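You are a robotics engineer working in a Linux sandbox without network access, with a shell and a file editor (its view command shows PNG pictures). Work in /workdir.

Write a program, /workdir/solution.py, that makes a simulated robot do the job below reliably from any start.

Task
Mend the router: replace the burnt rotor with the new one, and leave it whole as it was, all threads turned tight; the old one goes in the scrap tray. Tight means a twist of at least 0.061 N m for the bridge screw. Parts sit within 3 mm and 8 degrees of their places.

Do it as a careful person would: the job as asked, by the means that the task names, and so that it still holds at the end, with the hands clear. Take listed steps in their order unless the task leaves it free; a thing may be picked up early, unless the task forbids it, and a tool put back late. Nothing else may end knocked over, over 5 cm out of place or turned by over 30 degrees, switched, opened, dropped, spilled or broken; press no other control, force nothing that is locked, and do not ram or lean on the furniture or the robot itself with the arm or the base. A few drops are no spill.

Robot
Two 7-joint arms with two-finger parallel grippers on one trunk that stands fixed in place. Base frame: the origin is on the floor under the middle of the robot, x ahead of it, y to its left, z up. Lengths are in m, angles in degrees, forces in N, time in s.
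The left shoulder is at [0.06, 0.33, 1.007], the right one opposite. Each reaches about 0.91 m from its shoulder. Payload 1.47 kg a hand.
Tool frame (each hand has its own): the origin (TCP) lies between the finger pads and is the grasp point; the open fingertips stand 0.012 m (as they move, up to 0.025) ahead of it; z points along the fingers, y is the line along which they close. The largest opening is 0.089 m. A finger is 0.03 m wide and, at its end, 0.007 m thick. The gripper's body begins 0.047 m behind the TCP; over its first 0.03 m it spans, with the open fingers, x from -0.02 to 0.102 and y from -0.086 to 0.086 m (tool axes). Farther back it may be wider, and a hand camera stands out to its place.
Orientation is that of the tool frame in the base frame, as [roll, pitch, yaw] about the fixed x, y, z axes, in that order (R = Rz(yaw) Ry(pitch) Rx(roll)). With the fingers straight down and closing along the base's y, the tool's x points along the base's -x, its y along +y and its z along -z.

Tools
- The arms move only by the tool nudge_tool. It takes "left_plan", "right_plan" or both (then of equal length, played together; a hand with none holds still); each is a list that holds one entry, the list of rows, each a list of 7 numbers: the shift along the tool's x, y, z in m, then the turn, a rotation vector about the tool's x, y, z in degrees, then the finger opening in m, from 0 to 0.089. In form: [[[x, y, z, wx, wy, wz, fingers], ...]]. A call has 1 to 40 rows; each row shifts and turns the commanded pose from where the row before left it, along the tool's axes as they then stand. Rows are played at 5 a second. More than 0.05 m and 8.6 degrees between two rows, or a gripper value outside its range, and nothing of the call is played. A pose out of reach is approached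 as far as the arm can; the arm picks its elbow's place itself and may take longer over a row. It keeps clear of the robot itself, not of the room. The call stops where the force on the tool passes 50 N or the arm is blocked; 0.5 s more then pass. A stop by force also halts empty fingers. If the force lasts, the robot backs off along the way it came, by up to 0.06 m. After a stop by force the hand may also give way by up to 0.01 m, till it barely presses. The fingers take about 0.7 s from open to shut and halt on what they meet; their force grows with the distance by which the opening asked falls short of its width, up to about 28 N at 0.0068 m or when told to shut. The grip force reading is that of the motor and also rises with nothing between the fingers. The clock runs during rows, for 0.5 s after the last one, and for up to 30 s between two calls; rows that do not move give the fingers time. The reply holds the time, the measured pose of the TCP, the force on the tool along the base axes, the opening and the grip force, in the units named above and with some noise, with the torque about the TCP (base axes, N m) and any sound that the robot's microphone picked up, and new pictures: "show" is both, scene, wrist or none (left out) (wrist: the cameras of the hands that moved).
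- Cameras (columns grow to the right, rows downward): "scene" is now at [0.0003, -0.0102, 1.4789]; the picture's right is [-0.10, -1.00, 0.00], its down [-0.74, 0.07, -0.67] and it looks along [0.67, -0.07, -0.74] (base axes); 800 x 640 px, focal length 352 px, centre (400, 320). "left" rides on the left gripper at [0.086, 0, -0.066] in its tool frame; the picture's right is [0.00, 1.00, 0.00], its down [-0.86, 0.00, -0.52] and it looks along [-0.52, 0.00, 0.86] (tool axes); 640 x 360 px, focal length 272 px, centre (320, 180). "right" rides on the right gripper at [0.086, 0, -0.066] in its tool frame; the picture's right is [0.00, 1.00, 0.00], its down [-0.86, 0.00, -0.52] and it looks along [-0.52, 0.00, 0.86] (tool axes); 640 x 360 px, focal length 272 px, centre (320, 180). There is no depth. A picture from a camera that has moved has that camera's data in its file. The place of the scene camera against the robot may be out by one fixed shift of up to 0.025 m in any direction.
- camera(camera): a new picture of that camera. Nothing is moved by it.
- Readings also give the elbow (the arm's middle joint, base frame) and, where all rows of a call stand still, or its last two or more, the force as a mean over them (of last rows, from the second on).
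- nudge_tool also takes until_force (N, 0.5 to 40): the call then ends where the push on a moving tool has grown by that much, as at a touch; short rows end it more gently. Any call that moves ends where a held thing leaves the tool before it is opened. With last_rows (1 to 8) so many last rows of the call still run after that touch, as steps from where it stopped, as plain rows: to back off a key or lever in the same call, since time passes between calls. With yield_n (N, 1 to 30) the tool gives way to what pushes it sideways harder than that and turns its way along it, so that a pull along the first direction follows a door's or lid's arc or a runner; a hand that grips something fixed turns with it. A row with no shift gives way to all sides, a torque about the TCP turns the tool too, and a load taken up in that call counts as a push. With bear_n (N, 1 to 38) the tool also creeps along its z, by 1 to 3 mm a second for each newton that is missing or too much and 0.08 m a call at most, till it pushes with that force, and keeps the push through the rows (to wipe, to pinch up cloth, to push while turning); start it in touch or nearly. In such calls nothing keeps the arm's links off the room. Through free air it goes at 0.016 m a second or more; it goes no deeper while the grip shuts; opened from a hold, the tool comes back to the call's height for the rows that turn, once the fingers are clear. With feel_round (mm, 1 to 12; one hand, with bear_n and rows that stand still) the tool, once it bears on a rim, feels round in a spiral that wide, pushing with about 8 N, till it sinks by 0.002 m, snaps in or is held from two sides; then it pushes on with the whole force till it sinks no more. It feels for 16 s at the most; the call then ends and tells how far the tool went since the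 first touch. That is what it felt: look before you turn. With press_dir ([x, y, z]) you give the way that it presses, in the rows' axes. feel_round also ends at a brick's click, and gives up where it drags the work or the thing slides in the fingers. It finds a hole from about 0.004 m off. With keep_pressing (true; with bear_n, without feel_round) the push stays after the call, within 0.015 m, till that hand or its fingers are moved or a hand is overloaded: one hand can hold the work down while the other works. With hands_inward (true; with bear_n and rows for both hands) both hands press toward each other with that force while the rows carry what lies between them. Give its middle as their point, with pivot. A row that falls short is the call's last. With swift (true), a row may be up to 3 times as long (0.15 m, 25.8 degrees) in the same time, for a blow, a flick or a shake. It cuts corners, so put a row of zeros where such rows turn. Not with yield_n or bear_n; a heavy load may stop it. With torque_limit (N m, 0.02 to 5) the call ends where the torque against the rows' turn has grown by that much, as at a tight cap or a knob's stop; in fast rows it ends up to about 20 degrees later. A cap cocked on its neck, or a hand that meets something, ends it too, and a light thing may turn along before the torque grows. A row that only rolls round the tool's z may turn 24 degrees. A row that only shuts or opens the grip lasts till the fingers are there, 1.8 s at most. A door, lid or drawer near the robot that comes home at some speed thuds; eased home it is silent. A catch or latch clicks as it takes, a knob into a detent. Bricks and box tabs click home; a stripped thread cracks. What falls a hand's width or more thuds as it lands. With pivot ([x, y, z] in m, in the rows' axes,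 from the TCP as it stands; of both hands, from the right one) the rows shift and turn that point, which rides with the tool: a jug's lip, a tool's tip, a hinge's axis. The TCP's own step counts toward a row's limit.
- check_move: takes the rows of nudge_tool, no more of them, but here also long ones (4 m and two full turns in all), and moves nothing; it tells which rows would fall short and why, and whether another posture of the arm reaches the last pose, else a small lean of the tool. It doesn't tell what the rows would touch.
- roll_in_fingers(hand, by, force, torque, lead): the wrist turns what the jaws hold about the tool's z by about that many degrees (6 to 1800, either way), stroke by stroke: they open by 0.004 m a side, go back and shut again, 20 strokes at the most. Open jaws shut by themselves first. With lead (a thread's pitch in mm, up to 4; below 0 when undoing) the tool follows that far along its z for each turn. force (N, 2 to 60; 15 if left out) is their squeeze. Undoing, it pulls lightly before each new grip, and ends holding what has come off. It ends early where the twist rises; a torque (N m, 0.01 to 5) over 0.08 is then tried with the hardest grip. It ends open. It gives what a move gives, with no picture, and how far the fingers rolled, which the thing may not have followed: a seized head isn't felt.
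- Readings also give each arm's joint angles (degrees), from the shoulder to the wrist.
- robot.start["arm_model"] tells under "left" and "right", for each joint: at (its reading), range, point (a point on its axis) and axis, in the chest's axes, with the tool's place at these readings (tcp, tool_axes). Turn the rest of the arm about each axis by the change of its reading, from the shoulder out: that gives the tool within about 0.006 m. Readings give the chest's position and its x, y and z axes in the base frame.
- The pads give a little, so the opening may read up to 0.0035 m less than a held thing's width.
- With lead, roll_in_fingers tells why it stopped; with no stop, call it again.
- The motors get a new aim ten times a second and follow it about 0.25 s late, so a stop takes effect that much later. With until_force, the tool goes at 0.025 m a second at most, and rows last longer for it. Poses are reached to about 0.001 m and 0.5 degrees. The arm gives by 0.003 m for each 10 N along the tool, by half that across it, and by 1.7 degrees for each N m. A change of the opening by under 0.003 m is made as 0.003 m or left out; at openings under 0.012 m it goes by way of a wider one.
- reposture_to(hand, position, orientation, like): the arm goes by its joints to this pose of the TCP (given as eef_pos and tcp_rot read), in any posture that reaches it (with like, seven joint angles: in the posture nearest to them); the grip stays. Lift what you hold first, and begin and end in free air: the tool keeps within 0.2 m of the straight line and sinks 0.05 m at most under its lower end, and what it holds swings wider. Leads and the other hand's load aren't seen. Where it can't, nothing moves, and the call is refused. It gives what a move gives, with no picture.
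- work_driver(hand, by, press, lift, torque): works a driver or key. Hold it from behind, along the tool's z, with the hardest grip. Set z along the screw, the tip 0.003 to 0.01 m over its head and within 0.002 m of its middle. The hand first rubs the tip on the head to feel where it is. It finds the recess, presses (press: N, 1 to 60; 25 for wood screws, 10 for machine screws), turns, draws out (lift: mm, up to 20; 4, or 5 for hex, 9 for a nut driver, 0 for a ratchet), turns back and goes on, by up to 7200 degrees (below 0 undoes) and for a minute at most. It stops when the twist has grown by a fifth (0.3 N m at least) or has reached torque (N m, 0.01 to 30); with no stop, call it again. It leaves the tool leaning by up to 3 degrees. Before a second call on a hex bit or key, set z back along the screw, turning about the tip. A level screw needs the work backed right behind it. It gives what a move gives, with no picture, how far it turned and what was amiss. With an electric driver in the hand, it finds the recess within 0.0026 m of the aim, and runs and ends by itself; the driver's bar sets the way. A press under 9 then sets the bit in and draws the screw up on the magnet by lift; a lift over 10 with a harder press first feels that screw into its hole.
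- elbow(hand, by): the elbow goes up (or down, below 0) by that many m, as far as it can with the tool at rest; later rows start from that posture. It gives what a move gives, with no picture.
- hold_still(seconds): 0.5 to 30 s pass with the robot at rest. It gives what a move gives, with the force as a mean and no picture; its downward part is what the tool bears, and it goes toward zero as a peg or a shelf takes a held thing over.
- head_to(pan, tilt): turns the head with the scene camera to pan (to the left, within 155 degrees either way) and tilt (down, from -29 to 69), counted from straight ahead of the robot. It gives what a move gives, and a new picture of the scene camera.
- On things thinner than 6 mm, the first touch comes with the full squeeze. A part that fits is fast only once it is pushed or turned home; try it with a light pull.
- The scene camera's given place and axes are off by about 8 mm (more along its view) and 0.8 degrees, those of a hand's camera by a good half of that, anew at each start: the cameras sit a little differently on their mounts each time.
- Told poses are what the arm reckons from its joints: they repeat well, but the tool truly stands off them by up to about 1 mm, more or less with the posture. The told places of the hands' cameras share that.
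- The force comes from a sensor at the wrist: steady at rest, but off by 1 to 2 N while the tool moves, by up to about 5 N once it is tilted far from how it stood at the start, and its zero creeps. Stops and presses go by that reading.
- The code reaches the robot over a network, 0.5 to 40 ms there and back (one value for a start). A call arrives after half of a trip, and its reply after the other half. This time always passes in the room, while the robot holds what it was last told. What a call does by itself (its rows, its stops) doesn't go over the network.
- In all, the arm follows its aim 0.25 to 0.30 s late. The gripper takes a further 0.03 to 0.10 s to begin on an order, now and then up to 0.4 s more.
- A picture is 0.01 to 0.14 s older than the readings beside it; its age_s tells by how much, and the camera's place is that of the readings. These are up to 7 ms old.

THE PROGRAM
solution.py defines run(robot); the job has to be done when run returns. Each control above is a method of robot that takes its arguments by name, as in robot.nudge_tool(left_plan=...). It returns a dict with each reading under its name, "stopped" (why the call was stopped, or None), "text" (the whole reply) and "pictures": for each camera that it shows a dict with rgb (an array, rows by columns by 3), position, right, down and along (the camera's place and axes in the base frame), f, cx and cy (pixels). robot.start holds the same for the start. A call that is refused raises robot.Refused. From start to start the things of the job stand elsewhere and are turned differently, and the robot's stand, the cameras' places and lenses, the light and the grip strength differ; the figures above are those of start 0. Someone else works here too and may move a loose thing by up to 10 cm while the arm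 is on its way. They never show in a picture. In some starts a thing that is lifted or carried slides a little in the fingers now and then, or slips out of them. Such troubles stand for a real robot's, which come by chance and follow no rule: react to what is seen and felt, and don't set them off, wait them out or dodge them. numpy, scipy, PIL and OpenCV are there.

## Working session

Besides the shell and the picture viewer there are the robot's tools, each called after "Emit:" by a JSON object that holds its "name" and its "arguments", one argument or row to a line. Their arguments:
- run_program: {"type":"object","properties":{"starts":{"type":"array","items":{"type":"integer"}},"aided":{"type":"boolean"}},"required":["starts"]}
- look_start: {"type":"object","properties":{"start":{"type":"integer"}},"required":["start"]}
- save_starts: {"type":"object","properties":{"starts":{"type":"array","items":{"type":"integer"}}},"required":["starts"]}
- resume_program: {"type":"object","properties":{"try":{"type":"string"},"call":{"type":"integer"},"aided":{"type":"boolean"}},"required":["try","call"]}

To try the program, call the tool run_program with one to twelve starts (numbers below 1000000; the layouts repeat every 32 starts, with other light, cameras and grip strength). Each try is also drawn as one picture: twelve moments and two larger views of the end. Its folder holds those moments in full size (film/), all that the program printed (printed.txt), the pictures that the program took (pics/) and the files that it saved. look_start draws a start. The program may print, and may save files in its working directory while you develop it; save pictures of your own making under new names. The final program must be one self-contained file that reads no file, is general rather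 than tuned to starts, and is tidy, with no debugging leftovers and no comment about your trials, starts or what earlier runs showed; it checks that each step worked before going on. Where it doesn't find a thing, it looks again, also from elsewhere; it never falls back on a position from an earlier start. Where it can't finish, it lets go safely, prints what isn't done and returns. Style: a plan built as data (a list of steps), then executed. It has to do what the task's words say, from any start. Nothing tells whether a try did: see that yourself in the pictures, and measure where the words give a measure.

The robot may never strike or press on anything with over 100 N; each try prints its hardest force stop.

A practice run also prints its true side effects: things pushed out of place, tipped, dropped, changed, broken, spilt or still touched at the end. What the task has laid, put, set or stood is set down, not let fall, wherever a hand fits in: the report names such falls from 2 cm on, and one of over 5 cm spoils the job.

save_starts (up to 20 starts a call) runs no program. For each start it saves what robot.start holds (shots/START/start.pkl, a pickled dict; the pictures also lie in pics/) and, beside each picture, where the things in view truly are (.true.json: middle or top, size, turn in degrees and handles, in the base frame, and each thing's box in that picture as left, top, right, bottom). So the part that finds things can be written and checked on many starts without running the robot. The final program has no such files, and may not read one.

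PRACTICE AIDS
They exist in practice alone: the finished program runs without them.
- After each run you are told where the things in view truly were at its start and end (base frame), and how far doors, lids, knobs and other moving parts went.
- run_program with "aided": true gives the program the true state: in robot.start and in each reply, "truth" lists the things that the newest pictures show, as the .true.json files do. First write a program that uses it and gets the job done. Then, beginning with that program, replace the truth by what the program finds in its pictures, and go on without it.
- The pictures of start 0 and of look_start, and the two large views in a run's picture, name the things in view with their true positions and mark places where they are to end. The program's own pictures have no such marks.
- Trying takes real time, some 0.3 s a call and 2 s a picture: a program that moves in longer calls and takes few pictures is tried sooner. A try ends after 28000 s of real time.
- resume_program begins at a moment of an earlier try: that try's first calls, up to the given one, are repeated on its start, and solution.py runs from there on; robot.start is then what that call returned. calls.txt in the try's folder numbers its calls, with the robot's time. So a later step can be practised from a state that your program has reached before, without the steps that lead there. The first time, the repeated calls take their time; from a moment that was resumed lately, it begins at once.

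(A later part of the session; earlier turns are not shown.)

```bash
cd /workdir && wc -l src/*.py && cat src/d_job.py
```

```text
  251 src/a_base.py
  240 src/b_vision.py
  214 src/c_hand.py
  817 src/d_job.py
 1522 total
# ---------------------------------------------------------------- the job

BENCH = 0.74
SURVEY = [pose((x, y, 1.08), 9, 15)
          for x, y in ((0.42, 0.22), (0.42, -0.08), (0.3, 0.07), (0.55, 0.1), (0.42, 0.45), (0.3, -0.25))]
PLATE = 0.1203       # from the bench to the top of the bridge's plate
HEAD = 0.0047        # from there to the top of a screw that is home
PITCH = 0.0007
SCREW_GAP = 0.013    # the opening that clears a screw's head
SWING = 48           # how far the driver is turned to either side
TIGHT = 0.16         # N m
SUNK = 0.00055       # a tip that lies so much under a screw's top is in its socket's mouth
GIVE = 0.0011        # m for each N with which the driver, in its rack, draws the hand to the side
SENSOR = 0.14        # from the TCP back to the wrist's force sensor
TRIES = 20           # for each step
SEARCHES = 3         # of these, for a thing that is missing


class Search:
    """Where a hole may lie, given where it was missed."""

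    def __init__(self, spread, tolerance):
        ticks = np.arange(-20, 21) * 0.2 * MM
        self.spots = np.stack(np.meshgrid(ticks, ticks, [0.0], indexing='ij'), -1)[:, :, 0]
        self.odds = (1 + ((self.spots[..., :2] / spread) ** 2).sum(2) / 4) ** -3
        self.tolerance = tolerance
        self.aim, self.drift = np.zeros(3), np.zeros(3)      # the drift is how far the hand lands off its aim

    def next(self):
        """Where to aim next."""
        chance = cv2.GaussianBlur(self.odds, (0, 0), self.tolerance / (0.4 * MM))
        self.aim = self.spots.reshape(-1, 3)[chance.argmax()] - self.drift
        return self.aim

    def missed(self, spot):
        away = np.linalg.norm(self.spots[..., :2] - spot[:2], axis=2)
        self.odds *= 1 - 0.8 * np.exp(-(away / self.tolerance) ** 4)
        self.drift += 0.4 * ((spot - self.aim) * LEVEL - self.drift)


class Way(NamedTuple):
    """How a thing is taken: the hand's yaw and lean, and the height of the grip over the thing's foot."""
    hand: Hand
    yaw: float
    lean: float
    grip: float

    def likeness(self, other):
        turn = abs(nearest(self.yaw, other.yaw) - other.yaw) + abs(self.lean - other.lean)
        return max(1 - turn / 40, 0) * (self.hand is other.hand) + 0.2 * (self.grip == other.grip)


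class Job:
    """What is known of the bench, and the steps. Each step starts from what is known, so it can be tried anew."""

    def __init__(self, robot):
        self.left, self.right = Hand(robot, 'left'), Hand(robot, 'right')
        self.places = {}      # the frame of each thing that rests somewhere
        self.former = {}      # the frame in which a thing rested last, when it has gone from there
        self.traces = {}      # the point near which to look for it
        self.seats = {}       # the frame of each part, and of the driver, when it is in its place
        self.fumbles = []     # the ways of taking a thing that have failed since the last grip
        self.screws = {}      # for each side, the point where its screw enters the bridge
        self.search = None    # for the way into its seat of the thing that was taken last
        self.overview = []    # the pictures of the bench as it was at first

    # ------------------------------------------------------------ the lie of the land

    @property
    def router(self):
        return self.places[BODY]

    def set_router(self, place, parts):
        self.places[BODY] = place
        self.seats.update({part: place @ frame(part.seat * UP) for part in (OLD_ROTOR, NEW_ROTOR, RING, BRIDGE, CAP)})
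        self.places.update({part: self.seats[part] for part in parts})

    def on_bench(self, point):
        return point * LEVEL + origin(self.router) * UP

    def hand_for(self, thing):
        return self.right if thing is DRIVER else self.left

    def scenery(self, *without):
        loads = {hand.load: hand.carried for hand in (self.left, self.right) if hand.load}
        return [(thing.shape, place) for thing, place in {**self.places, **loads}.items() if thing not in without]

    def room(self, hand, goal, balls, *without):
        """The gap between the things around and the forearm and balls of a hand at this pose."""
        forearm = np.linspace(hand.wrist(goal), hand.shoulder, 16)[:4]
        middles, radii = np.vstack([apply(tool_frame(goal), balls[:, :3] * MM), forearm]), np.r_[balls[:, 3], [60] * 4]
        return MM * min((distance(shape, apply(inverse(place), middles) / MM) - radii).min()
                        for shape, place in self.scenery(*without))

    def free_spot(self, hand, radius):
        """For a hand's load, the middle of a circle of bare bench that is in easy reach and away from other things."""
        thing, grid = hand.load, bench_grid(origin(self.router), 0.36)
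        bare = colour_map('bench', self.overview, grid) > 0.35
        space = cv2.distanceTransform(np.pad(bare, 1).astype(np.uint8), cv2.DIST_L2, 5)[1:-1, 1:-1] * CELL
        hands = {hand, self.hand_for(thing)}
        wish = (0.26 if thing is CAP else 0.15, 0.09, 0) if hands == {self.left} else (-0.05, 0.12, 0)
        for margin in (0.045, 0.03, 0.015, 0):
            spots = grid[space > radius + margin / 2]
            for shape, place in self.scenery(thing):
                spots = spots[distance(shape, apply(inverse(place), spots + 0.01 * UP) / MM) * MM > radius + margin]
            costs = np.linalg.norm((apply(inverse(self.router), spots) - wish) * (1, 2.5, 0), axis=1)
            for spot in spots[costs.argsort()][::5]:
                goal = pose(spot + (thing.grip + thing.depth) * UP, yaw_of(self.router))
                in_reach = all(each.spare_reach(raised(goal, 0.17)) > 0.01 for each in hands)
                if in_reach and self.room(hand, goal, hand_balls(WIDE), thing) > margin * 2 / 3:
                    return spot
        raise Trouble(f'there is no free spot for the {thing.name}')

    def high_way(self, hand, goal):
        """The poses that take an empty hand over everything."""
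        tops = [thing.middle(place)[2] + thing.height / 2 for thing, place in self.places.items()]
        ends = []
        for end in (hand.goal, goal):
            poses = [raised(end, max([BENCH + 0.13, *tops]) + over - end[2]) for over in np.linspace(0.08, 0.052, 8)]
            ends.append(next((high for high in poses if hand.spare_reach(high) > 0), hand.within_reach(poses[-1])))
        return ends[int(hand.goal[2] > ends[0][2]):]

    def low_way(self, hand, goal):
        """The poses that keep a load clear of everything, but no higher, so that it can't fall far."""
        way, balls = goal - hand.goal, hand.balls
        path = np.linspace(hand.goal, goal, int(np.linalg.norm(way[:2]) / 0.02 + np.linalg.norm(way[3:]) / 8) + 2)
        for step in path:
            step[2] += BENCH + 0.035 - min(apply(tool_frame(step), balls[:, :3] * MM)[:, 2] - balls[:, 3] * MM)
            step[:] = hand.within_reach(step)
            while self.room(hand, step, balls, hand.load) < 0.024:
                step[:] = hand.within_reach(raised(step, 0.003))
        path[0, 2] = max(path[0, 2], hand.goal[2] - 0.02)
        ranks = np.arange(len(path))
        path[:, 2] = (path[:, 2] - 0.02 * np.maximum(abs(ranks - ranks[:, None]) - 1, 0)).max(1)
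        return [hand.within_reach(step) for step in path]

    def travel(self, hand, goal):
        """Takes the hand to a pose well above the goal."""
        self.engage(hand)
        hand.move(*(self.low_way if hand.load else self.high_way)(hand, goal), still=2)
        hand.settle()

    def gather(self, hand):
        """Takes a hand up and back, and its arm into the posture that its work starts from."""
        ready = READY[0] * hand.mirror
        with suppress(OutOfReach):
            hand.move(hand.rise_to(raised(ready, -0.06)), ready)
        hand.reposture(*READY)

    def withdraw(self, *hands):
        for hand in hands or (self.left, self.right):
            if not hand.resting:
                self.gather(hand)
                hand.reposture(*REST)

    def engage(self, hand):
        """Leaves the bench to one hand."""
        self.withdraw(self.left if hand is self.right else self.right)
        if hand.resting:
            hand.reposture(*READY)

    # ------------------------------------------------------------ finding things

    def look_round(self, point, *without):
        """Pictures of a point of the bench from four sides."""
        hand, pictures = self.left, []
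        self.engage(hand)
        above = point + (0.285 if hand.load else 0.215) * UP
        for yaw, lean, back in ((10, 25, 0.08), (100, 0, 0), (190, 0, 0), (280, 20, 0.07)):
            view = hand.within_reach(pose(above - back * heading(yaw), yaw, lean), 0.01)
            with suppress(OutOfReach):
                hand.move(hand.rise_to(view), view, still=2)
            pictures.append(hand.look(self.scenery(*without)))
        return pictures

    def survey(self):
        """Finds the router from afar and then from close by, which also puts the camera's mount right."""
        hand, pictures = self.left, []
        self.places.clear()
        self.engage(hand)
        for view in SURVEY:
            with suppress(OutOfReach):
                hand.move(view, still=2)
            pictures.append(hand.look())
            place = find(ROUTER, pictures, (0.62, 0.05, BENCH), 0.25) if len(pictures) > 1 else None
            if place is not None:
                break
        else:
            raise Missing('the router is not to be seen')
        pictures += self.look_round(origin(place))
        place = fit(ROUTER.shape, upright(origin(place), yaw_of(place, 90, 180)), pictures, (10, 10, 5, 0, 0, 5), 20,
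                    mount_slack=(4, 4, 4, 0.5, 0.5, 0.5))
        self.set_router(place, (OLD_ROTOR, RING, BRIDGE, CAP))
        for picture in pictures:
            picture.screens.append((ROUTER.shape, place))
        self.overview = pictures
        for thing in (NEW_ROTOR, TRAY, DRIVER):
            self.traces[thing] = origin(place)
            found = find(thing, pictures, origin(place), 0.36, thing.postures[:1])
            self.places[thing] = self.locate(thing) if found is None else found
        rack = origin(self.places[DRIVER])
        self.places[DRIVER] = self.seats[DRIVER] = upright(rack, bearing(origin(place) - self.right.shoulder) - 180)
        self.places[RACK] = upright(self.on_bench(rack), yaw_of(place))
        for picture in pictures:
            picture.screens += [([cylinder(20, 0, 120)], self.places[thing]) for thing in (NEW_ROTOR, DRIVER)]
            picture.screens += [(TRAY.shape, self.places[TRAY])]

    def recognise(self, thing, point):
        """Looks round a point, and returns the frame that fits a thing best and how sure that is.

        The thing may stand or lie on the bench, be where it was, stick over its seat or have fallen on the housing.
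        """
        axis, earlier = origin(self.router), self.overview if thing in self.former else ()
        point = apply(self.router, np.maximum(apply(inverse(self.router), point), (-1, -0.1, 0)) * LEVEL)
        pictures = self.look_round(point, TRAY)
        guesses = [(find(thing, pictures, point, 0.3, [posture], earlier), 0) for posture in thing.postures]
        if thing in self.seats:
            stack = [frame(rise * UP) @ self.seats[thing] for rise in np.arange(0, thing.entry + 0.004, 0.002)]
            cocked = [place @ frame(turn=(*tilt, 0)) for place in stack[1::2] for tilt in circle(11) + circle(22, 12)]
            guesses += [(self.former.get(thing), 0), (best_of(thing.shape, stack, pictures, 1), 0),
                        (best_of(thing.shape, cocked, pictures, 2), 0.03)]
        if earlier and np.linalg.norm(point - axis) < 0.07:
            guesses.append((find(thing, pictures, axis, 0.05, thing.perches), 0.06))
        guesses = [(guess, doubt) for guess, doubt in guesses if guess is not None]
        for guess, doubt in list(guesses):
            for slack in (1, 2):
                guess = fit(thing.shape, guess, pictures, slack * np.array([3, 3, 3, 6, 6, thing.period / 60]))
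                guesses.append((guess, doubt + 0.03 + 0.01 * slack))
        scores = [evidence(thing, guess, pictures, earlier, axis) - doubt for guess, doubt in guesses]
        return (guesses[np.argmax(scores)][0], max(scores)) if guesses else (SAME, 0)

    def locate(self, thing):
        """Looks for a thing that has gone, from several places; what is seen from afar is looked at from close by."""
        for shift in [(0, 0), *circle(0.15, 4)]:
            point = self.traces[thing] + (*shift, 0)
            place, score = self.recognise(thing, point)
            if score > 0.2 and np.linalg.norm((thing.middle(place) - point)[:2]) > (0.12 if score > 0.3 else 0.04):
                place, score = self.recognise(thing, thing.middle(place))
            if score > 0.3:
                return thing.turned_like(place, self.former.get(thing, place))
        raise Missing(f'the {thing.name} is not to be seen')

    def lose(self, thing):
        self.former[thing] = self.places.pop(thing)
        self.traces[thing] = thing.middle(self.former[thing])

    def holder(self, thing):
        return next((hand for hand in (self.left, self.right) if hand.load is thing), None)

    def rests(self, thing):
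        """Whether a thing is out of the hands; one that has gone is looked for."""
        if thing not in self.places and not self.holder(thing):
            self.places[thing] = self.locate(thing)
        return thing in self.places

    def off_seat(self, thing):
        """How far a resting thing is to the side of its seat, and over it."""
        x, y, z = origin(inverse(self.seats[thing]) @ self.places[thing])
        return np.hypot(x, y), z

    def is_free(self, thing, place):
        """Whether a thing at this place is away from its seat."""
        return np.linalg.norm(origin(place - self.seats[thing])[:2]) > 0.02

    def refind(self, thing):
        """Looks whether a thing still stands on the bench where it was, and notes where it is."""
        last, pictures = self.places[thing], [self.left.look(self.scenery(thing))]
        ground = upright(self.on_bench(origin(last)), yaw_of(last))
        place = fit(thing.shape, ground, pictures, (10, 10, 0, 0, 0, thing.period / 18))
        if support(thing.shape, place, pictures, 2) < 0.35:
            place = find(thing, pictures, origin(ground), 0.13)
        if place is None:
            self.lose(thing)
            raise Trouble(f'the {thing.name} has gone')
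        way = np.linalg.norm(origin(place - last)[:2])
        if way > 0.003 or thing is NEW_ROTOR:
            self.places[thing] = thing.turned_like(place, last)
        if way > 0.012:
            raise Trouble(f'the {thing.name} has moved')

    # ------------------------------------------------------------ taking things
< truncated lines 288-509 >
...ve), above, step=0.02)
            hand.feel(-height - 0.005, 2)
            if 0.003 < hand.offset(seat)[2] < thing.guided:
                hand.feel(-hand.offset(seat)[2] - 0.005, 7)
            if hand.offset(seat)[2] > thing.home:
                self.look_in_hand(hand)
            if hand.offset(seat)[2] < thing.home:
                return self.release(hand, self.seats[thing])
            self.search.missed(hand.offset(seat))
            height = hand.offset(seat)[2] + 0.003
        if thing in (RING, BRIDGE, CAP):
            self.put_down(hand)
        raise Trouble(f'the {thing.name} does not go in')

    def press_cap(self):
        hand = self.left
        goal = pose(origin(self.seats[CAP]) + (CAP.height + FINGER) * UP, hand.goal[3])
        self.travel(hand, goal)
        hand.fingers(SHUT)
        for force in (25, 38):
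            hand.move(raised(goal, 0.02))
            pressed = hand.feel(-0.045, force)
            if 'snap' in hand.heard:
                break
        if hand.position[2] > goal[2] + 0.005 or not (pressed or 'snap' in hand.heard):
            raise Trouble('the cap does not go home')
        hand.move(raised(goal, 0.04))

    # ------------------------------------------------------------ the scrap tray

    def in_tray(self):
        x, y, z = OLD_ROTOR.middle(inverse(self.places[TRAY]) @ self.places[OLD_ROTOR])
        return abs(x) < 0.06 and abs(y) < 0.035 and z < 0.035 and toppled(self.places[OLD_ROTOR])

    def scrap(self):
        """Stands the burnt rotor's foot in the tray and lowers its head, letting it swivel between the pads."""
        self.rests(TRAY)
        if self.rests(OLD_ROTOR) and self.in_tray():
            return
        hand, flat = self.take(OLD_ROTOR), np.radians(80)
        side, last_leans = (1, range(-56, 1, 14)) if hand.upright_lean > -25 else (-1, (0, 14))
        pads = origin(pads_frame(OLD_ROTOR, hand.held))
        length = np.linalg.norm(origin(hand.held) - pads)

        def laying(way, lean, tilt, foot=0.055):
            """The pose in which the rotor slopes down to the tray's floor, with its foot so far along a way."""
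            point = origin(self.places[TRAY]) + (foot - length * np.sin(tilt)) * heading(way)
            yaw = nearest(way + 90 + 90 * side, hand.middle_yaw)
            return pose_with(pads, point + (0.008 + length * np.cos(tilt)) * UP, yaw, lean)

        def first_pose(way, lean):
            tilt = np.clip(side * (hand.upright_lean - lean), 28, 75)
            return laying(way, hand.upright_lean - side * tilt, np.radians(tilt))

        def merit(askew, end, lean):
            way = yaw_of(self.places[TRAY]) + end + askew
            first, last = first_pose(way, lean), laying(way, lean, flat)
            room = min(self.room(hand, goal, hand_balls(0.032), TRAY, OLD_ROTOR) for goal in (first, last))
            return hand.ease([raised(first, 0.04), last]) + min(room, 0.03) - 4e-4 * abs(askew) - 1e-4 * abs(lean + 28)

        askew, end, lean = max(product(range(-18, 19, 6), (0, 180), last_leans), key=lambda way: merit(*way))
        way = yaw_of(self.places[TRAY]) + end + askew
        *point, yaw, _ = first_pose(way, lean)
        views = (pose(point + 0.08 * heading(way + 90 * i), yaw, -28) for i in BOTH)
        self.travel(hand, max(views, key=hand.spare_reach))
        self.refind(TRAY)
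        self.travel(hand, first_pose(way, lean))
        hand.move(raised(first_pose(way, lean), 0.035))
        if not hand.feel(-0.05, 3, 1.5 * MM):
            raise Trouble('the burnt rotor did not meet the floor of the tray')
        point = apply(hand.tool, pads) - origin(self.places[TRAY])
        tilt = min(np.arccos(min((point[2] - 0.005) / length, 1)), flat)
        foot, leans = point @ heading(way) + length * np.sin(tilt), np.linspace(hand.goal[4], lean, 36)
        rows = [hand.row(laying(way, between, angle, np.interp(angle, (0.85, flat), (foot, 0.055))))
                for between, angle in zip(leans, np.linspace(tilt, flat, 36))]
        if hand.play(rows, until_force=12):
            hand.resync()
        self.traces[OLD_ROTOR] = origin(self.places[TRAY])
        hand.let_go(0.008)
        hand.move(raised(hand.goal, 0.08), step=0.02, still=2)
        place = find(OLD_ROTOR, [hand.look(self.scenery(TRAY))], self.traces[OLD_ROTOR], 0.045, OLD_ROTOR.postures[1:])
        self.places[OLD_ROTOR] = self.locate(OLD_ROTOR) if place is None else place
        if not self.in_tray():
            raise Trouble('the burnt rotor does not lie in the tray')

    # ------------------------------------------------------------ the screws, by hand

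    def screw_pose(self, side, turn=0, rise=0.5 * MM):
        """The fingers stand off to the outside, clear of the bridge's boss."""
        return pose_with((0.01 * side, 0, FINGER), self.screws[side] + rise * UP, yaw_of(self.router) + turn)

    def reach_screw(self, side, opening):
        hand, above = self.left, self.screw_pose(side, 0, 0.018)
        if np.linalg.norm(hand.position - above[:3]) > 0.1:
            self.travel(hand, above)
        hand.move(hand.rise_to(above))
        hand.opening = opening
        hand.move(above, still=3)

    def straddle(self, side):
        """Sets the fingertips on the bridge's plate to both sides of a screw, and returns the plate's height."""
        hand = self.left
        self.reach_screw(side, 0.016)
        if not hand.feel(-0.027, 2, 0.7 * MM) or abs(hand.position[2] - self.screw_pose(side, 0, 0)[2]) > 0.006:
            raise Trouble('the fingertips did not meet the bridge beside its screw')
        plate = hand.position[2] - FINGER
        hand.move(raised(hand.goal, MM))
        if not 0.006 < hand.fingers(SHUT) < 0.0095:
            raise Trouble('the fingers did not get the screw')
        hand.fingers(SCREW_GAP)
        return plate

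    def feel_screw(self, side):
        """Finds the plate with the fingertips, and the screw by where the shut fingers pull the hand."""
        hand = self.left
        self.screws[side] = apply(self.router, (side * SCREW_SPAN, 0, PLATE))
        self.screws[side][2] = self.straddle(side)
        normals, offsets = [], []
        for turn in (-30, 30, -30, 30):
            hand.move(self.screw_pose(side, turn))
            hand.fingers(SHUT)
            normals.append(hand.tool[:2, 1])
            offsets.append(normals[-1] @ apply(hand.tool, (0.01 * side, 0, FINGER))[:2])
            hand.fingers(SCREW_GAP)
        self.screws[side][:2] = np.linalg.lstsq(normals, offsets, rcond=None)[0]
        if len(self.screws) == 2:
            middle = (self.screws[1] + self.screws[-1]) / 2 - PLATE * UP
            yaw = (bearing(self.screws[1] - self.screws[-1]) + yaw_of(self.router)) / 2
            self.set_router(upright(middle, yaw), (OLD_ROTOR, RING, BRIDGE))

    def twirl(self, side, strokes, way):
        """Turns a screw between the fingertips, a sixth of a turn a stroke; going in, they press it down."""
        hand, rise = self.left, (0.5 if way > 0 else 1.3) * MM
        hand.move(self.screw_pose(side, -30 * way, rise))
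        rows = []
        for _ in range(strokes):
            rows += [hand.row(hand.goal, SHUT)]
            rows += [hand.row(self.screw_pose(side, turn * way)) for turn in (-10, 10, 30, 30)]
            rows += [hand.row(hand.goal, SCREW_GAP)]
            rows += [hand.row(self.screw_pose(side, turn * way, rise)) for turn in (10, -10, -30, -30)]
        hand.play(rows, swift=True)

    def thread_holds(self):
        hand, start = self.left, self.left.goal
        if hand.fingers(SHUT) < 0.006:
            raise Trouble('the screw is not between the fingers')
        holds = hand.feel(0.005, 8) or hand.position[2] < start[2] + 0.002
        if holds:
            hand.move(start, step=MM)
        hand.fingers(SCREW_GAP)
        return holds

    def head_gap(self, side):
        """How far a screw's head stands off the bridge, by a touch on its top."""
        self.reach_screw(side, SHUT)
        if not self.left.feel(-0.016, 2, 0.7 * MM):
            raise Trouble('the screw is not in its hole')
        return self.left.position[2] - self.screw_pose(side, 0, HEAD)[2]

    def undo_screw(self, side):
        if self.left.position[2] > self.screw_pose(side)[2] + 0.003:
            self.straddle(side)
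        for strokes in (40, 8, 8):
            self.twirl(side, strokes, 1)
            if not self.thread_holds():
                return
        raise Trouble('the screw does not come out')

    def run_screw_in(self, side):
        gap = 0.0045
        for _ in range(4):
            self.screws[side][2] = self.straddle(side)
            self.twirl(side, round(6 * gap / PITCH) + 3, -1)
            gap = self.head_gap(side)
            if gap < 0.0004:
                return
        raise Trouble('the screw does not go in')

    # ------------------------------------------------------------ the screws, with the driver

    def head(self, side):
        """The frame on top of a screw's head, with the yaw of the hand that holds the driver."""
        return upright(self.screws[side] + HEAD * UP, yaw_of(self.seats[DRIVER]))

    def peck(self, head, spot):
        """Presses the driver's tip on a spot of a screw's head; returns where it rests, and the force before."""
        hand = self.right
        above = hand.carry_pose(apply(head, spot), yaw_of(head) + SWING)
        hand.move(hand.rise_to(above), above, step=0.01, still=3)
        unloaded = hand.read('mean force')
        if not hand.feel(-spot[2] - 0.008, 2, 0.7 * MM):
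            raise Trouble('the driver did not meet the screw')
        hand.move(raised(hand.goal, -1.5 * MM))
        return hand.offset(head), unloaded

    def twist(self):
        """The twist on the driver, taken about the line from its tip to the wrist's sensor to leave out side loads."""
        hand = self.right
        tip, sensor = origin(hand.carried), apply(hand.tool, -SENSOR * UP)
        torque = hand.read('torque') + np.cross(hand.position - tip, hand.read('force'))
        return torque @ (sensor - tip) / (sensor - tip)[2]

    def stroke(self, head, unloaded):
        """Turns the driver in the socket's mouth till it drops in and takes the screw along; tells if that is tight."""
        hand, spot = self.right, origin(self.right.carried)
        for turn in range(SWING - 6, -SWING - 1, -6):
            push = hand.read('force') - unloaded
            spot = np.r_[spot[:2] + 0.25 * MM * push[:2], origin(hand.carried)[2] - 1.8 * MM]
            hand.move(hand.carry_pose(spot, yaw_of(head) + turn), still=5)
            tight = self.twist() > TIGHT
            if tight:
                break
        hand.move(hand.carry_pose(spot + 1.8 * MM * UP, yaw_of(head) + turn + 6))
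        return tight

    def tighten(self, side):
        """Pecks at the screw's head till the tip sinks into the socket's mouth, and turns it there."""
        hand, head = self.take(DRIVER), self.head(side)
        search = Search((1.1 * MM, 1.1 * MM), 0.75 * MM)
        self.travel(hand, hand.carry_pose(origin(head), yaw_of(head) + SWING))
        low, high = sorted((self.peck(head, (0, 0.002 * i, 0.032))[0] for i in BOTH), key=lambda tip: tip[2])
        if high[2] > 0.011:
            hand.held = hand.held @ frame(-high[2] * UP)
            self.insert(hand)
            raise Trouble('the driver has slid in the fingers')
        if SUNK < high[2] - low[2] < 0.0033:
            head = head @ frame(low * LEVEL)
        tops = [high[2]]
        for _ in range(30):
            top = max(tops[-3:])
            tip, unloaded = self.peck(head, search.next() + (top + 0.003) * UP)
            if tip[2] > top - SUNK:
                tops.append(tip[2])
            elif self.stroke(head, unloaded):
                self.screws[-side] += apply(head, tip * LEVEL) - origin(self.head(side))
                return hand.move(raised(hand.goal, 0.015), step=0.003)
            elif -0.0035 < hand.offset(head)[2] - top < -0.002:
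                continue
            search.missed(tip)
        raise Trouble('the screw does not get tight')

    # ------------------------------------------------------------ troubles

    def back_off(self, trouble):
        """Notes a load that has gone, opens fingers that carry nothing, and takes the hands clear."""
        for hand in (self.left, self.right):
            if hand.resting:
                continue
            if hand.load:
                with suppress(Trouble):
                    hand.fingers(SHUT)
                self.traces[hand.load] = origin(hand.carried)
            if hand.opening == SHUT and not (hand.load and hand.gripping):
                hand.let_go(0.008)
            if hand.spare_reach(raised(hand.goal, 0.04)) > 0:
                hand.feel(0.04, 10, 4 * MM)
            if not hand.load or isinstance(trouble, OutOfReach):
                self.gather(hand)

    def give_up(self):
        """Puts down what the hands hold and takes them away."""
        for hand in (self.left, self.right):
            if hand.load:
                self.put_down(hand)
        self.withdraw()


PLAN = [
    ('find the router and the things round it', Job.survey),
    ('set the cap aside', Job.set_aside, CAP),
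    ('find the first screw', Job.feel_screw, 1),
    ('undo the first screw', Job.undo_screw, 1),
    ('find the second screw', Job.feel_screw, -1),
    ('undo the second screw', Job.undo_screw, -1),
    ('set the bridge aside', Job.set_aside, BRIDGE),
    ('set the brush ring aside', Job.set_aside, RING),
    ('lay the burnt rotor in the scrap tray', Job.scrap),
    ('put the new rotor in', Job.put_in, NEW_ROTOR),
    ('put the brush ring on', Job.put_in, RING),
    ('put the bridge on', Job.put_in, BRIDGE),
    ('run the first screw in', Job.run_screw_in, 1),
    ('run the second screw in', Job.run_screw_in, -1),
    ('tighten the first screw', Job.tighten, 1),
    ('tighten the second screw', Job.tighten, -1),
    ('put the driver back', Job.put_in, DRIVER),
    ('put the cap on', Job.put_in, CAP),
    ('press the cap home', Job.press_cap),
    ('take the hands away', Job.withdraw),
]


def attempt(job, step, *arguments):
    """Tries a step till it works; returns None then, or else the last trouble."""
    troubles = []
    while len(troubles) < TRIES and sum(isinstance(trouble, Missing) for trouble in troubles) < SEARCHES:
        try:
            step(job, *arguments)
            return None
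        except Trouble as trouble:
            troubles.append(trouble)
        with suppress(Trouble):
            job.back_off(troubles[-1])
    return troubles[-1]


def run(robot):
    job = Job(robot)
    for number, (name, *step) in enumerate(PLAN):
        trouble = attempt(job, *step)
        if trouble:
            attempt(job, Job.give_up)
            print(f'Could not {name}: {trouble}.')
            print('Not done:', '; '.join(entry[0] for entry in PLAN[number:]))
            return
    print('The router is mended.')
```

```bash
cd /workdir && cat src/c_hand.py && cat build.py && cat ed.py
```

```text
# ---------------------------------------------------------------- moving

WIDE, SHUT = 0.089, 0.0
FINGER = 0.025       # from the TCP to the tips of shut fingers
READY = pose((0.38, 0.15, 1.08), 0), (50, -22, -15, 119, -6, 83, -143)      # for the left hand, with its arm's joints
REST = pose((0.26, 0.44, 1.1), 90), (0, -40, -25, 135, -18, 87, -135)


def finger_shape(opening):
    return [box(17, 14, -60, 27, 0, i * (opening / MM / 2 + 13)) for i in BOTH]


def hand_balls(opening):
    """Balls (x, y, z, radius; mm, tool frame) that cover the fingers, the gripper, its camera and the wrist."""
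    half = opening / MM / 2
    return np.array([(x, i * (half + out), z, 9) for i in BOTH for x in (-7, 7) for z, out in ((17, 2), (0, 4))]
                    + [(0, i * (half + 14), -24, 18) for i in BOTH] + [(0, y, -56, 22) for y in range(-64, 65, 32)]
                    + [(x, 0, -68, 25) for x in (45, 80)] + [(0, 0, z, 55) for z in range(-260, -120, 40)])


def distance(shape, points):
    """How far the points are from a shape, in its frame."""
    gaps = []
    for corner, x, y, half_x, half_y, bottom, top in shape:
        beyond = np.maximum(np.abs(points[:, :2] - (x, y)) - (half_x - corner, half_y - corner), 0)
        aside = np.maximum(np.linalg.norm(beyond, axis=1) - corner, 0)
        gaps.append(np.hypot(aside, points[:, 2] - np.clip(points[:, 2], bottom, top)))
    return np.min(gaps, 0)


def pads_frame(thing, held):
    """In the tool's frame: midway between the pads, with z along the held thing and y along the closing line."""
    foot, axis = origin(held), held[:3, 2]
    middle = foot + axis * (axis @ (thing.depth * UP - foot))
    return frame(middle * (1, 0, 1), (0, np.degrees(np.arctan2(axis[0], axis[2])), 0))


class Hand:
    """One arm. Rows count from the pose last commanded, so it keeps that pose: as goal and as the frame aim."""

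    def __init__(self, robot, side):
        self.robot, self.side, self.reply = robot, side, robot.start
        sign = 1 if side == 'left' else -1
        self.shoulder = np.array([0.06, 0.33 * sign, 1.007])
        self.middle_yaw = 160 * sign
        self.mirror = np.array([1, sign, 1, sign, 1])
        self.mount = self.close_mount = np.eye(4)      # the camera's, for the bench and for the load
        self.load = self.held = None                   # the carried thing, and its frame in the tool's
        self.width = self.last_lean = 0.0              # the opening on the load, and the lean when it was last seen
        self.opening, self.heard = WIDE, ''
        self.goal = pose(self.position, self.middle_yaw + sign * self.read('joint angles')[6])
        self.resync()

    def read(self, name):
        return np.array(self.reply[f'{self.side}_{name}'], float)

    @property
    def position(self):
        return self.read('eef_pos')

    @property
    def tool(self):
        return frame(self.position, Rotation.from_euler('xyz', self.read('tcp_rot'), True).as_rotvec(True))

    @property
    def carried(self):
        return self.tool @ self.held

    @property
    def resting(self):
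        return np.linalg.norm(self.position - (REST[0] * self.mirror)[:3]) < 0.02

    @property
    def gripping(self):
        return abs(self.read('opening') - self.width) < 0.004

    @property
    def holds_well(self):
        """Whether the load is held as it has to be for its work."""
        square = not self.load.period or abs(self.held[1, 1]) > 0.98
        return square and abs(self.width - self.load.width) < 0.003 and within(self.upright_lean, self.load.leans)

    @property
    def balls(self):
        """The balls that cover the hand, and points all round its load."""
        rims = [mark_points(height, [(0, 0), *circle(self.load.radius / MM, 12)])
                for height in np.linspace(0, self.load.height / MM, 5)]
        points = apply(self.held, np.vstack(rims)) / MM
        return np.vstack([hand_balls(self.width + 0.02), np.c_[points, np.zeros(len(points))]])

    @property
    def upright_lean(self):
        """The lean at which the load stands upright."""
        across, _, along = self.held[:3, 2]
        return np.degrees(np.arctan2(-across, -along))

    def carry_pose(self, point, yaw):
        """The pose that stands the load upright on a point."""
        return pose_with(origin(self.held), point, nearest(yaw, self.middle_yaw), self.upright_lean)

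    def offset(self, place):
        """Where the load's foot is in a frame."""
        return origin(inverse(place) @ self.carried)

    def resync(self):
        self.aim = self.tool
        yaw, fingers = yaw_of(self.aim, self.goal[3]), self.aim[:3, 2]
        self.goal = pose(self.position, yaw, np.degrees(np.arctan2(fingers @ heading(yaw), -fingers[2])))

    def wrist(self, goal):
        """Where the wrist bends at this pose: behind the tool, and off its axis toward the shoulder."""
        tool = tool_frame(goal)
        return apply(tool, 0.076 * heading(bearing((self.shoulder - goal[:3]) @ tool[:3, :3])) - 0.247 * UP)

    def spare_reach(self, goal):
        """How much farther the arm could stretch at this pose."""
        return 0.645 - np.linalg.norm(self.wrist(goal) - self.shoulder)

    def ease(self, goals):
        """Zero for poses well within the arm's reach and the wrist's turn and bend; less the more they strain it."""
        spares = [(self.spare_reach(goal), (172 - abs(goal[3] - self.middle_yaw)) * MM,
                   0.1 * (0.65 - tool_frame(goal)[:3, 2] @ heading(bearing(self.shoulder - goal[:3]))))
                  for goal in goals]
        return 3 * min(np.min(spares) - 0.01, 0)

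    def within_reach(self, goal, spare=0.0):
        """The pose, drawn in toward the shoulder as far as the reach asks for."""
        inward = np.r_[heading(bearing(self.shoulder - goal[:3])), 0, 0]
        poses = (goal + way * inward for way in np.arange(0, 0.4, MM))
        return next((near for near in poses if self.spare_reach(near) >= spare), goal)

    def row(self, goal, opening=None):
        self.goal = goal
        self.opening = self.opening if opening is None else opening
        step = inverse(self.aim) @ tool_frame(goal)
        shift, turn = origin(step).round(4), Rotation.from_matrix(step[:3, :3]).as_rotvec(True).round(2)
        self.aim = self.aim @ frame(shift, turn)
        return [*shift.tolist(), *turn.tolist(), float(self.opening)]

    def rows(self, goal, step):
        """Rows along the straight way to the goal, drawn in where it leaves the reach."""
        way = goal - self.goal
        count = int(np.linalg.norm(way[:3]) / step + np.linalg.norm(way[3:]) / 8.3 - 1e-6) + 1
        spare = min(self.spare_reach(self.goal), self.spare_reach(goal), 0.01) - MM
        return [self.row(self.within_reach(between, spare)) for between in np.linspace(self.goal, goal, count + 1)[1:]]

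    def call(self, control, **arguments):
        """Moves the arm by one of the robot's controls, and tells whether a touch that was asked for ended that."""
        try:
            self.reply = control(**arguments)
            stop = self.reply['stopped']
        except self.robot.Refused as refusal:
            stop = f'refused: {refusal}'
        self.heard += str(self.reply.get('heard') or '')
        if stop and 'as much as was asked' not in stop:
            self.resync()
            raise Trouble(stop)
        if self.load and not self.gripping:
            raise Trouble(f'the {self.load.name} has slipped from the fingers')
        return bool(stop)

    def play(self, rows, **options):
        return any(self.call(self.robot.nudge_tool, **{f'{self.side}_plan': [rows[first:first + 40]]}, **options)
                   for first in range(0, len(rows), 40))

    def reposture(self, goal, joints):
        goal = goal * self.mirror
        angles = Rotation.from_matrix(tool_frame(goal)[:3, :3]).as_euler('xyz', True)
        self.call(self.robot.reposture_to, hand=self.side, position=goal[:3].tolist(), orientation=angles.tolist(),
                  like=list(joints))
        self.goal = goal
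        self.resync()

    def move(self, *goals, step=0.04, still=1):
        for _ in range(2):
            rows = [row for goal in goals for row in self.rows(goal, step)]
            self.play(rows + [self.row(self.goal) for _ in range(still)])
            if np.linalg.norm(apply(self.tool - self.aim, 0.1 * np.eye(4, 3)), axis=1).max() < 0.004:
                return
            self.resync()
            goals = goals[-1:]
        raise OutOfReach(f'the {self.side} hand fell short of its goal')

    def settle(self):
        """At rest in free air, the readings take out what error has crept into the aim."""
        self.aim[:3, 3] += 0.3 * (self.position - origin(self.aim))

    def rise_to(self, goal):
        """The pose straight over the present one that is at least as high as the goal."""
        return self.within_reach(raised(self.goal, max(goal[2] - self.goal[2], 0)))

    def feel(self, rise, force, step=MM):
        """Goes straight up or down till the force has grown by so much, and tells whether it has."""
        touched = self.play(self.rows(raised(self.goal, rise), step), until_force=force)
        if touched:
            self.goal = raised(self.goal, self.position[2] - self.goal[2])
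            self.aim[2, 3] = self.goal[2]
        return touched

    def fingers(self, opening):
        """Opens or shuts the fingers and returns the opening that they reach."""
        self.play([self.row(self.goal, opening) for _ in range(4)])
        return self.read('opening')

    def let_go(self, gap=0.018):
        self.load = None
        self.fingers(min(self.read('opening') + gap, WIDE))

    def look(self, screens=(), mount=None):
        shot = self.robot.camera(camera=self.side)['pictures'][self.side]
        fingers = finger_shape(self.read('opening')), self.tool
        return Picture(shot, self.mount if mount is None else mount, [fingers, *screens])


"""build.py final | build.py [last=N] [resume=RUN:STEP] [extra=file]"""
import sys,glob,base64,re
src=''.join(open(f).read() for f in sorted(glob.glob('/workdir/src/*.py')))
o=dict(a.split('=') for a in sys.argv[1:] if '=' in a)
if 'final' not in sys.argv:
    first,blob=0,None
    if 'resume' in o:
        run,step=o['resume'].split(':'); first=int(o.get('first',step)); d=sorted(glob.glob(f'/workdir/runs/{run}*'))[0]
        blob=base64.b64encode(open(f'{d}/s{int(step):02d}.pk','rb').read())
        print(d,[l for l in open(d+'/log.txt') if l.startswith(f'=== {step} ')][0])
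    if 'extra' in o: src+='\n\n'+open(o['extra']).read()
    src+=open('/workdir/harness.py').read()+f'_FIRST,_LAST,_RESUME={first},{o.get("last")},{blob!r}\n'+'_SYNC=%r\n'%o.get('sync')+'_DROPS=%r\n_AUTO=%s\n_FEST=%s\n'%({int(k.split(':')[0]):int(k.split(':')[1]) for k in o.get('drop','').split(',') if k},o.get('auto'),o.get('fest'))
open('/workdir/solution.py','w').write(src)
compile(src,'solution.py','exec')
A,B,C,D='src/a_base.py','src/b_vision.py','src/c_hand.py','src/d_job.py'
def sub(f,a,b,n=1):
    s=open(f).read(); assert s.count(a)>=1,(f,a); assert n!=1 or s.count(a)==1,(f,a,s.count(a)); open(f,'w').write(s.replace(a,b))
```

```bash
cd /workdir && sed -n 268,520p src/d_job.py
```

```text
        ground = upright(self.on_bench(origin(last)), yaw_of(last))
        place = fit(thing.shape, ground, pictures, (10, 10, 0, 0, 0, thing.period / 18))
        if support(thing.shape, place, pictures, 2) < 0.35:
            place = find(thing, pictures, origin(ground), 0.13)
        if place is None:
            self.lose(thing)
            raise Trouble(f'the {thing.name} has gone')
        way = np.linalg.norm(origin(place - last)[:2])
        if way > 0.003 or thing is NEW_ROTOR:
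            self.places[thing] = thing.turned_like(place, last)
        if way > 0.012:
            raise Trouble(f'the {thing.name} has moved')

    # ------------------------------------------------------------ taking things

    def grip_pose(self, thing, place, way, turn=0):
        """The pose that has the pads on a thing, with the fingertips over the bench."""
        point, tilt = apply(place, way.grip * UP), np.radians(way.lean)
        tips = point[2] - (FINGER - thing.depth) * np.cos(tilt) - 0.015 * abs(np.sin(tilt))
        goal = pose_with(thing.depth * UP, point, nearest(way.yaw + turn, way.hand.middle_yaw), way.lean)
        return raised(goal, max(origin(self.router)[2] + 0.002 - tips, 0))

    def ways_when_standing(self, thing, place):
        """The ways to take a standing thing, each with a cost; awkward ones only away from its seat."""
        seat, ways, awkward = self.seats[thing], [(yaw_of(place), 0), (yaw_of(place) + 180, 0)], []
        free = self.is_free(thing, place)
        if thing is DRIVER:
            ways = [(yaw_of(seat), lean) for lean in range(-20, -65, -5)]
        elif thing in ROTORS:
            turns = sorted(range(-90, 200, 15), key=abs)
            ways = [(yaw_of(seat) + turn, lean) for lean in (0, 12, 24, 36) for turn in turns][:None if free else 1]
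        elif free:
            awkward = product(yaw_of(place) + np.arange(0, 360, 90 if thing is BRIDGE else 15), range(-30, 31, 15))
        costs = {(yaw, lean): 0.022 + 1e-4 * abs(lean) for yaw, lean in awkward}
        costs.update({way: 0.015 * rank / len(ways) for rank, way in enumerate(ways)})
        return {Way(self.hand_for(thing), *way, thing.grip): cost for way, cost in costs.items()}

    def ways_when_toppled(self, thing, place):
        """The same for a toppled thing; cheapest are the ways after which its own hand can stand it up."""
        costs, grips = {}, (thing.grip + 0.004, *thing.other_grips)
        leans = np.linspace(-70 if thing.period else -60, 30, 7)
        yaws = bearing(place[:3, 2]) + np.arange(0, 180 if tilt_of(place) > 170 else 1, 30)
        for hand, side, yaw, lean, grip in product((self.left, self.right), BOTH, yaws, leans, grips):
            own, stand = hand is self.hand_for(thing), lean + side * tilt_of(place)
            if own and thing is not OLD_ROTOR and within(stand, STANDING, 5):
                cost = 1e-4 * abs(stand)
            else:
                cost = (0.015 if own else 0.025) + 2e-4 * abs(abs(stand) - 90)
            costs[Way(hand, yaw + 90 - 90 * side, lean, grip)] = cost + 0.018 * (grip != grips[0])
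        return costs

    def best_way(self, thing, place):
        """The way to take a thing that is easy on the arm, has room and is unlike those that failed, with its merit."""
        fallen = tilt_of(place) > (40 if thing.period else 15)
        costs = (self.ways_when_toppled if fallen else self.ways_when_standing)(thing, place)
        stands = [(place, 0), (frame(0.12 * UP) @ place, 0)]      # where it is to be reached, and at what turn
        if thing is DRIVER and not fallen:
            stands += [(self.head(side), SWING * i) for side in BOTH for i in BOTH]

        def merit(way):
            goals = [self.grip_pose(thing, stand, way, turn) for stand, turn in stands]
            room = self.room(way.hand, goals[0], hand_balls(thing.width_for(place, way) + 0.02), thing)
            failed = sum(way.likeness(fumble) for fumble in self.fumbles)
            return way.hand.ease(goals) + min(4 * room, room, 0.025) - 0.02 * failed - costs[way]

        best = max(costs, key=merit)
        return best, merit(best)

    def take(self, thing):
        """Gets a thing from wherever it is into its hand, held so that it can be put in, and returns that hand."""
        for _ in range(4):
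            hand = self.pick_up(thing) if self.rests(thing) else self.holder(thing)
            if thing in ROTORS:
                self.look_in_hand(hand)
            if hand is self.hand_for(thing) and hand.holds_well:
                return hand
            self.put_down(hand)
        raise Trouble(f'there is no good grip on the {thing.name}')

    def pick_up(self, thing):
        """Takes a thing up; one that stands on the bench is looked at on the way, as someone may have moved it."""
        first = self.places[thing]
        way = self.best_way(thing, first)[0]
        hand, wide = way.hand, thing.width_for(first, way) + 0.02
        self.fumbles.append(way)

        def over(height):
            turn = yaw_of(self.places[thing], yaw_of(first)) - yaw_of(first)
            return raised(self.grip_pose(thing, self.places[thing], way, turn), height)

        hand.opening = min(wide + np.clip(2 * self.room(hand, over(0), hand_balls(wide), thing), -0.01, 0), WIDE)
        heights = 0.03 + thing.height - thing.grip + np.arange(0, 0.1, 0.01)
        hover = max(heights, key=lambda height: min(self.room(hand, over(height), hand_balls(wide), thing), 0.01))
        self.travel(hand, over(0))
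        if hand is self.left and tilt_of(first) < 5 and (first - self.router)[2, 3] < 0.004:
            self.refind(thing)
            hand.move(over(hover + 0.003), still=2)
            self.refind(thing)
        hand.move(over(hover), still=2)
        self.grasp(hand, thing, over(0))
        self.fumbles.clear()
        self.lift(hand, 0.04 if self.is_free(thing, first) else max(thing.entry + 0.008, 0.04))
        return hand

    def grasp(self, hand, thing, goal):
        """Comes down round a thing and shuts the fingers on it; a picture then tells how it looks in the hand."""
        place = self.places[thing]
        self.lose(thing)
        if hand.feel(goal[2] - hand.goal[2], 3, 3 * MM):
            if hand.position[2] > goal[2] + 0.007:
                raise Trouble(f'the fingers met something on their way round the {thing.name}')
            hand.move(raised(hand.goal, 0.002))
        unloaded = hand.read('force')
        if not thing.width - 0.003 < hand.fingers(SHUT) < 2 * thing.radius + 0.002:
            raise Trouble(f'the fingers did not get the {thing.name}')
        if thing is DRIVER and np.allclose(place, self.seats[thing]):
            across = hand.tool[:3, 1]
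            self.seats[thing] = frame(GIVE * (hand.read('force') - unloaded) @ across * across) @ place
        held = inverse(hand.tool) @ place
        pads = pads_frame(thing, held)
        local = inverse(pads) @ held
        hand.load, hand.held = thing, pads @ upright(origin(local) * UP, nearest(0, yaw_of(local), 15))
        hand.width, hand.last_lean, hand.heard, hand.close_mount = hand.read('opening'), goal[4], '', hand.mount.copy()
        self.search = Search((1.0 * MM, 0.6 * MM), 0.6 * MM)
        if hand is self.left:
            picture = hand.look(self.scenery(thing), hand.close_mount)
            fit(thing.shape, hand.carried, [picture], (0,) * 6, mount_slack=(2, 2, 2, 0, 0, 0))

    def lift(self, hand, height):
        """Draws the load up; where it catches, eases it down and tries again a little to the side."""
        thing, start = hand.load, hand.goal
        search, axes = Search((1.2 * MM, 0.4 * MM), 0.8 * MM), upright((0, 0, 0), start[3])
        for _ in range(12):
            if not hand.feel(start[2] + height - hand.goal[2], thing.pull, 3 * MM):
                return
            search.missed(search.aim)
            eased = raised(start, max(hand.goal[2] - start[2] - 0.004, 0))
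            hand.move(raised(hand.goal, eased[2] - hand.goal[2]), eased + np.r_[apply(axes, search.next()), 0, 0])
        hand.feel(start[2] - hand.goal[2], 4)
        hand.let_go()
        raise Trouble(f'the {thing.name} does not come free')

    def look_in_hand(self, hand):
        """Follows a load that has slid between the pads, or swivelled there toward the plumb line."""
        if hand is self.right:
            return
        thing, place, picture = hand.load, hand.carried, hand.look(self.scenery(hand.load), hand.close_mount)
        pads = inverse(hand.held) @ pads_frame(thing, hand.held)
        plumbs, hand.last_lean = np.array([hand.last_lean, hand.goal[4]]) - hand.upright_lean, hand.goal[4]
        swivels = np.arange(min(*plumbs, 0) - 8, max(*plumbs, 0) + 9, 4) if thing in ROTORS else (0,)
        guesses = [moved(place, frame(turn=(0, swivel, 0)) @ frame(slide * MM * UP), pads)
                   for slide in range(-21, 7, 3) for swivel in swivels]
        seen = fit(thing.shape, best_of(thing.shape, guesses, [picture], 1), [picture], (0, 0, 2, 0, 2, 0), 2, pads)
        change = inverse(place @ pads) @ seen @ pads
        better = support(thing.shape, seen, [picture]) > support(thing.shape, place, [picture]) + 0.02
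        if better and abs(change[0, 2]) > 0.05:
            hand.held = inverse(hand.tool) @ seen
        elif better and abs(change[2, 3]) > 0.0015:
            hand.held = hand.held @ frame(change[2, 3] * UP)

    # ------------------------------------------------------------ putting things

    def release(self, hand, place):
        """Lets go of the load, and makes sure by a picture that it stays there."""
        thing = hand.load
        self.places[thing] = place
        hand.let_go()
        hand.move(raised(hand.goal, 0.05), step=0.02, still=2)
        if support(thing.shape, place, [hand.look(self.scenery(thing))], 4 if hand is self.left else 12) < 0.25:
            self.lose(thing)
            raise Trouble(f'the {thing.name} did not stay where it was put')

    def carrying_yaw(self, hand, point):
        """The hand's yaw, along the router's, that stands the load on a point within reach and as it stood at first."""
        def merit(yaw):
            goal = hand.carry_pose(point + (hand.load.entry + 0.03) * UP, yaw)
            as_before = (tool_frame(goal) @ hand.held)[:3, 1] @ seat[:3, 1]
            return hand.ease([goal]) + 1e-3 * as_before

        seat = self.seats[hand.load]
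        return max((yaw_of(seat), yaw_of(seat) + 180), key=merit)

    def put_down(self, hand):
        """Stands the load on the bench, or the driver in its rack; what the hand can't stand up, it lays down."""
        if hand is not self.hand_for(hand.load) or not within(hand.upright_lean, STANDING):
            return self.lay_down(hand)
        if hand.load is DRIVER:
            return self.insert(hand)
        spot = self.free_spot(hand, hand.load.radius)
        yaw = self.carrying_yaw(hand, spot)
        self.travel(hand, hand.carry_pose(spot, yaw))
        self.look_in_hand(hand)
        hand.move(hand.carry_pose(spot + 0.025 * UP, yaw))
        if not hand.feel(-0.035, 2.5, 1.5 * MM):
            raise Trouble(f'the {hand.load.name} did not meet the bench')
        self.release(hand, upright(self.on_bench(origin(hand.carried)), yaw_of(hand.carried)))

    def lay_down(self, hand):
        """Lays the load on a free spot so that it comes to rest there, turned so that it can be taken well."""
        thing = hand.load
        spot = self.free_spot(hand, max(thing.radius, thing.height / 2))
        tilt = 90 if not thing.period else 0 if abs(hand.upright_lean) < 113 else 180
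        lean = np.clip(hand.upright_lean - tilt * np.sign(hand.upright_lean), *STANDING)

        def merit(goal):
            afterwards = self.best_way(thing, tool_frame(goal) @ hand.held)[1]
            return hand.ease([raised(goal, 0.1)]) + min(self.room(hand, goal, hand.balls, thing), 0.01) + afterwards

        goal = max((pose_with(thing.middle(hand.held), spot + thing.radius * UP, hand.middle_yaw + turn, lean)
                    for turn in range(-160, 161, 20)), key=merit)
        self.travel(hand, goal)
        if not hand.feel(goal[2] - hand.goal[2] - 0.03, 2.5, 2 * MM):
            raise Trouble(f'the {thing.name} did not meet the bench')
        self.traces[thing] = spot
        hand.let_go()
        hand.move(raised(hand.goal, 0.08), step=0.02)
        self.gather(hand)

    def set_aside(self, thing):
        if not (self.rests(thing) and self.off_seat(thing)[0] > 0.06):
            self.put_down(self.take(thing))

    def put_in(self, thing):
        if not (self.rests(thing) and np.less(self.off_seat(thing), (0.003, thing.home)).all()):
            self.insert(self.take(thing))

    def insert(self, hand):
        """Feels the way into the load's seat by light touches, pushing harder only where it is guided."""
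        thing, point = hand.load, origin(self.seats[hand.load])
        yaw = self.carrying_yaw(hand, point)
        self.travel(hand, hand.carry_pose(point, yaw))
        self.look_in_hand(hand)
        seat, height = upright(point, yaw), thing.entry + 0.015
        for _ in range(30):
            above = hand.carry_pose(apply(seat, self.search.next() + height * UP), yaw)
            hand.move(hand.rise_to(above), above, step=0.02)
            hand.feel(-height - 0.005, 2)
            if 0.003 < hand.offset(seat)[2] < thing.guided:
                hand.feel(-hand.offset(seat)[2] - 0.005, 7)
            if hand.offset(seat)[2] > thing.home:
                self.look_in_hand(hand)
            if hand.offset(seat)[2] < thing.home:
                return self.release(hand, self.seats[thing])
            self.search.missed(hand.offset(seat))
            height = hand.offset(seat)[2] + 0.003
        if thing in (RING, BRIDGE, CAP):
            self.put_down(hand)
        raise Trouble(f'the {thing.name} does not go in')

    def press_cap(self):
        hand = self.left
        goal = pose(origin(self.seats[CAP]) + (CAP.height + FINGER) * UP, hand.goal[3])
        self.travel(hand, goal)
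```

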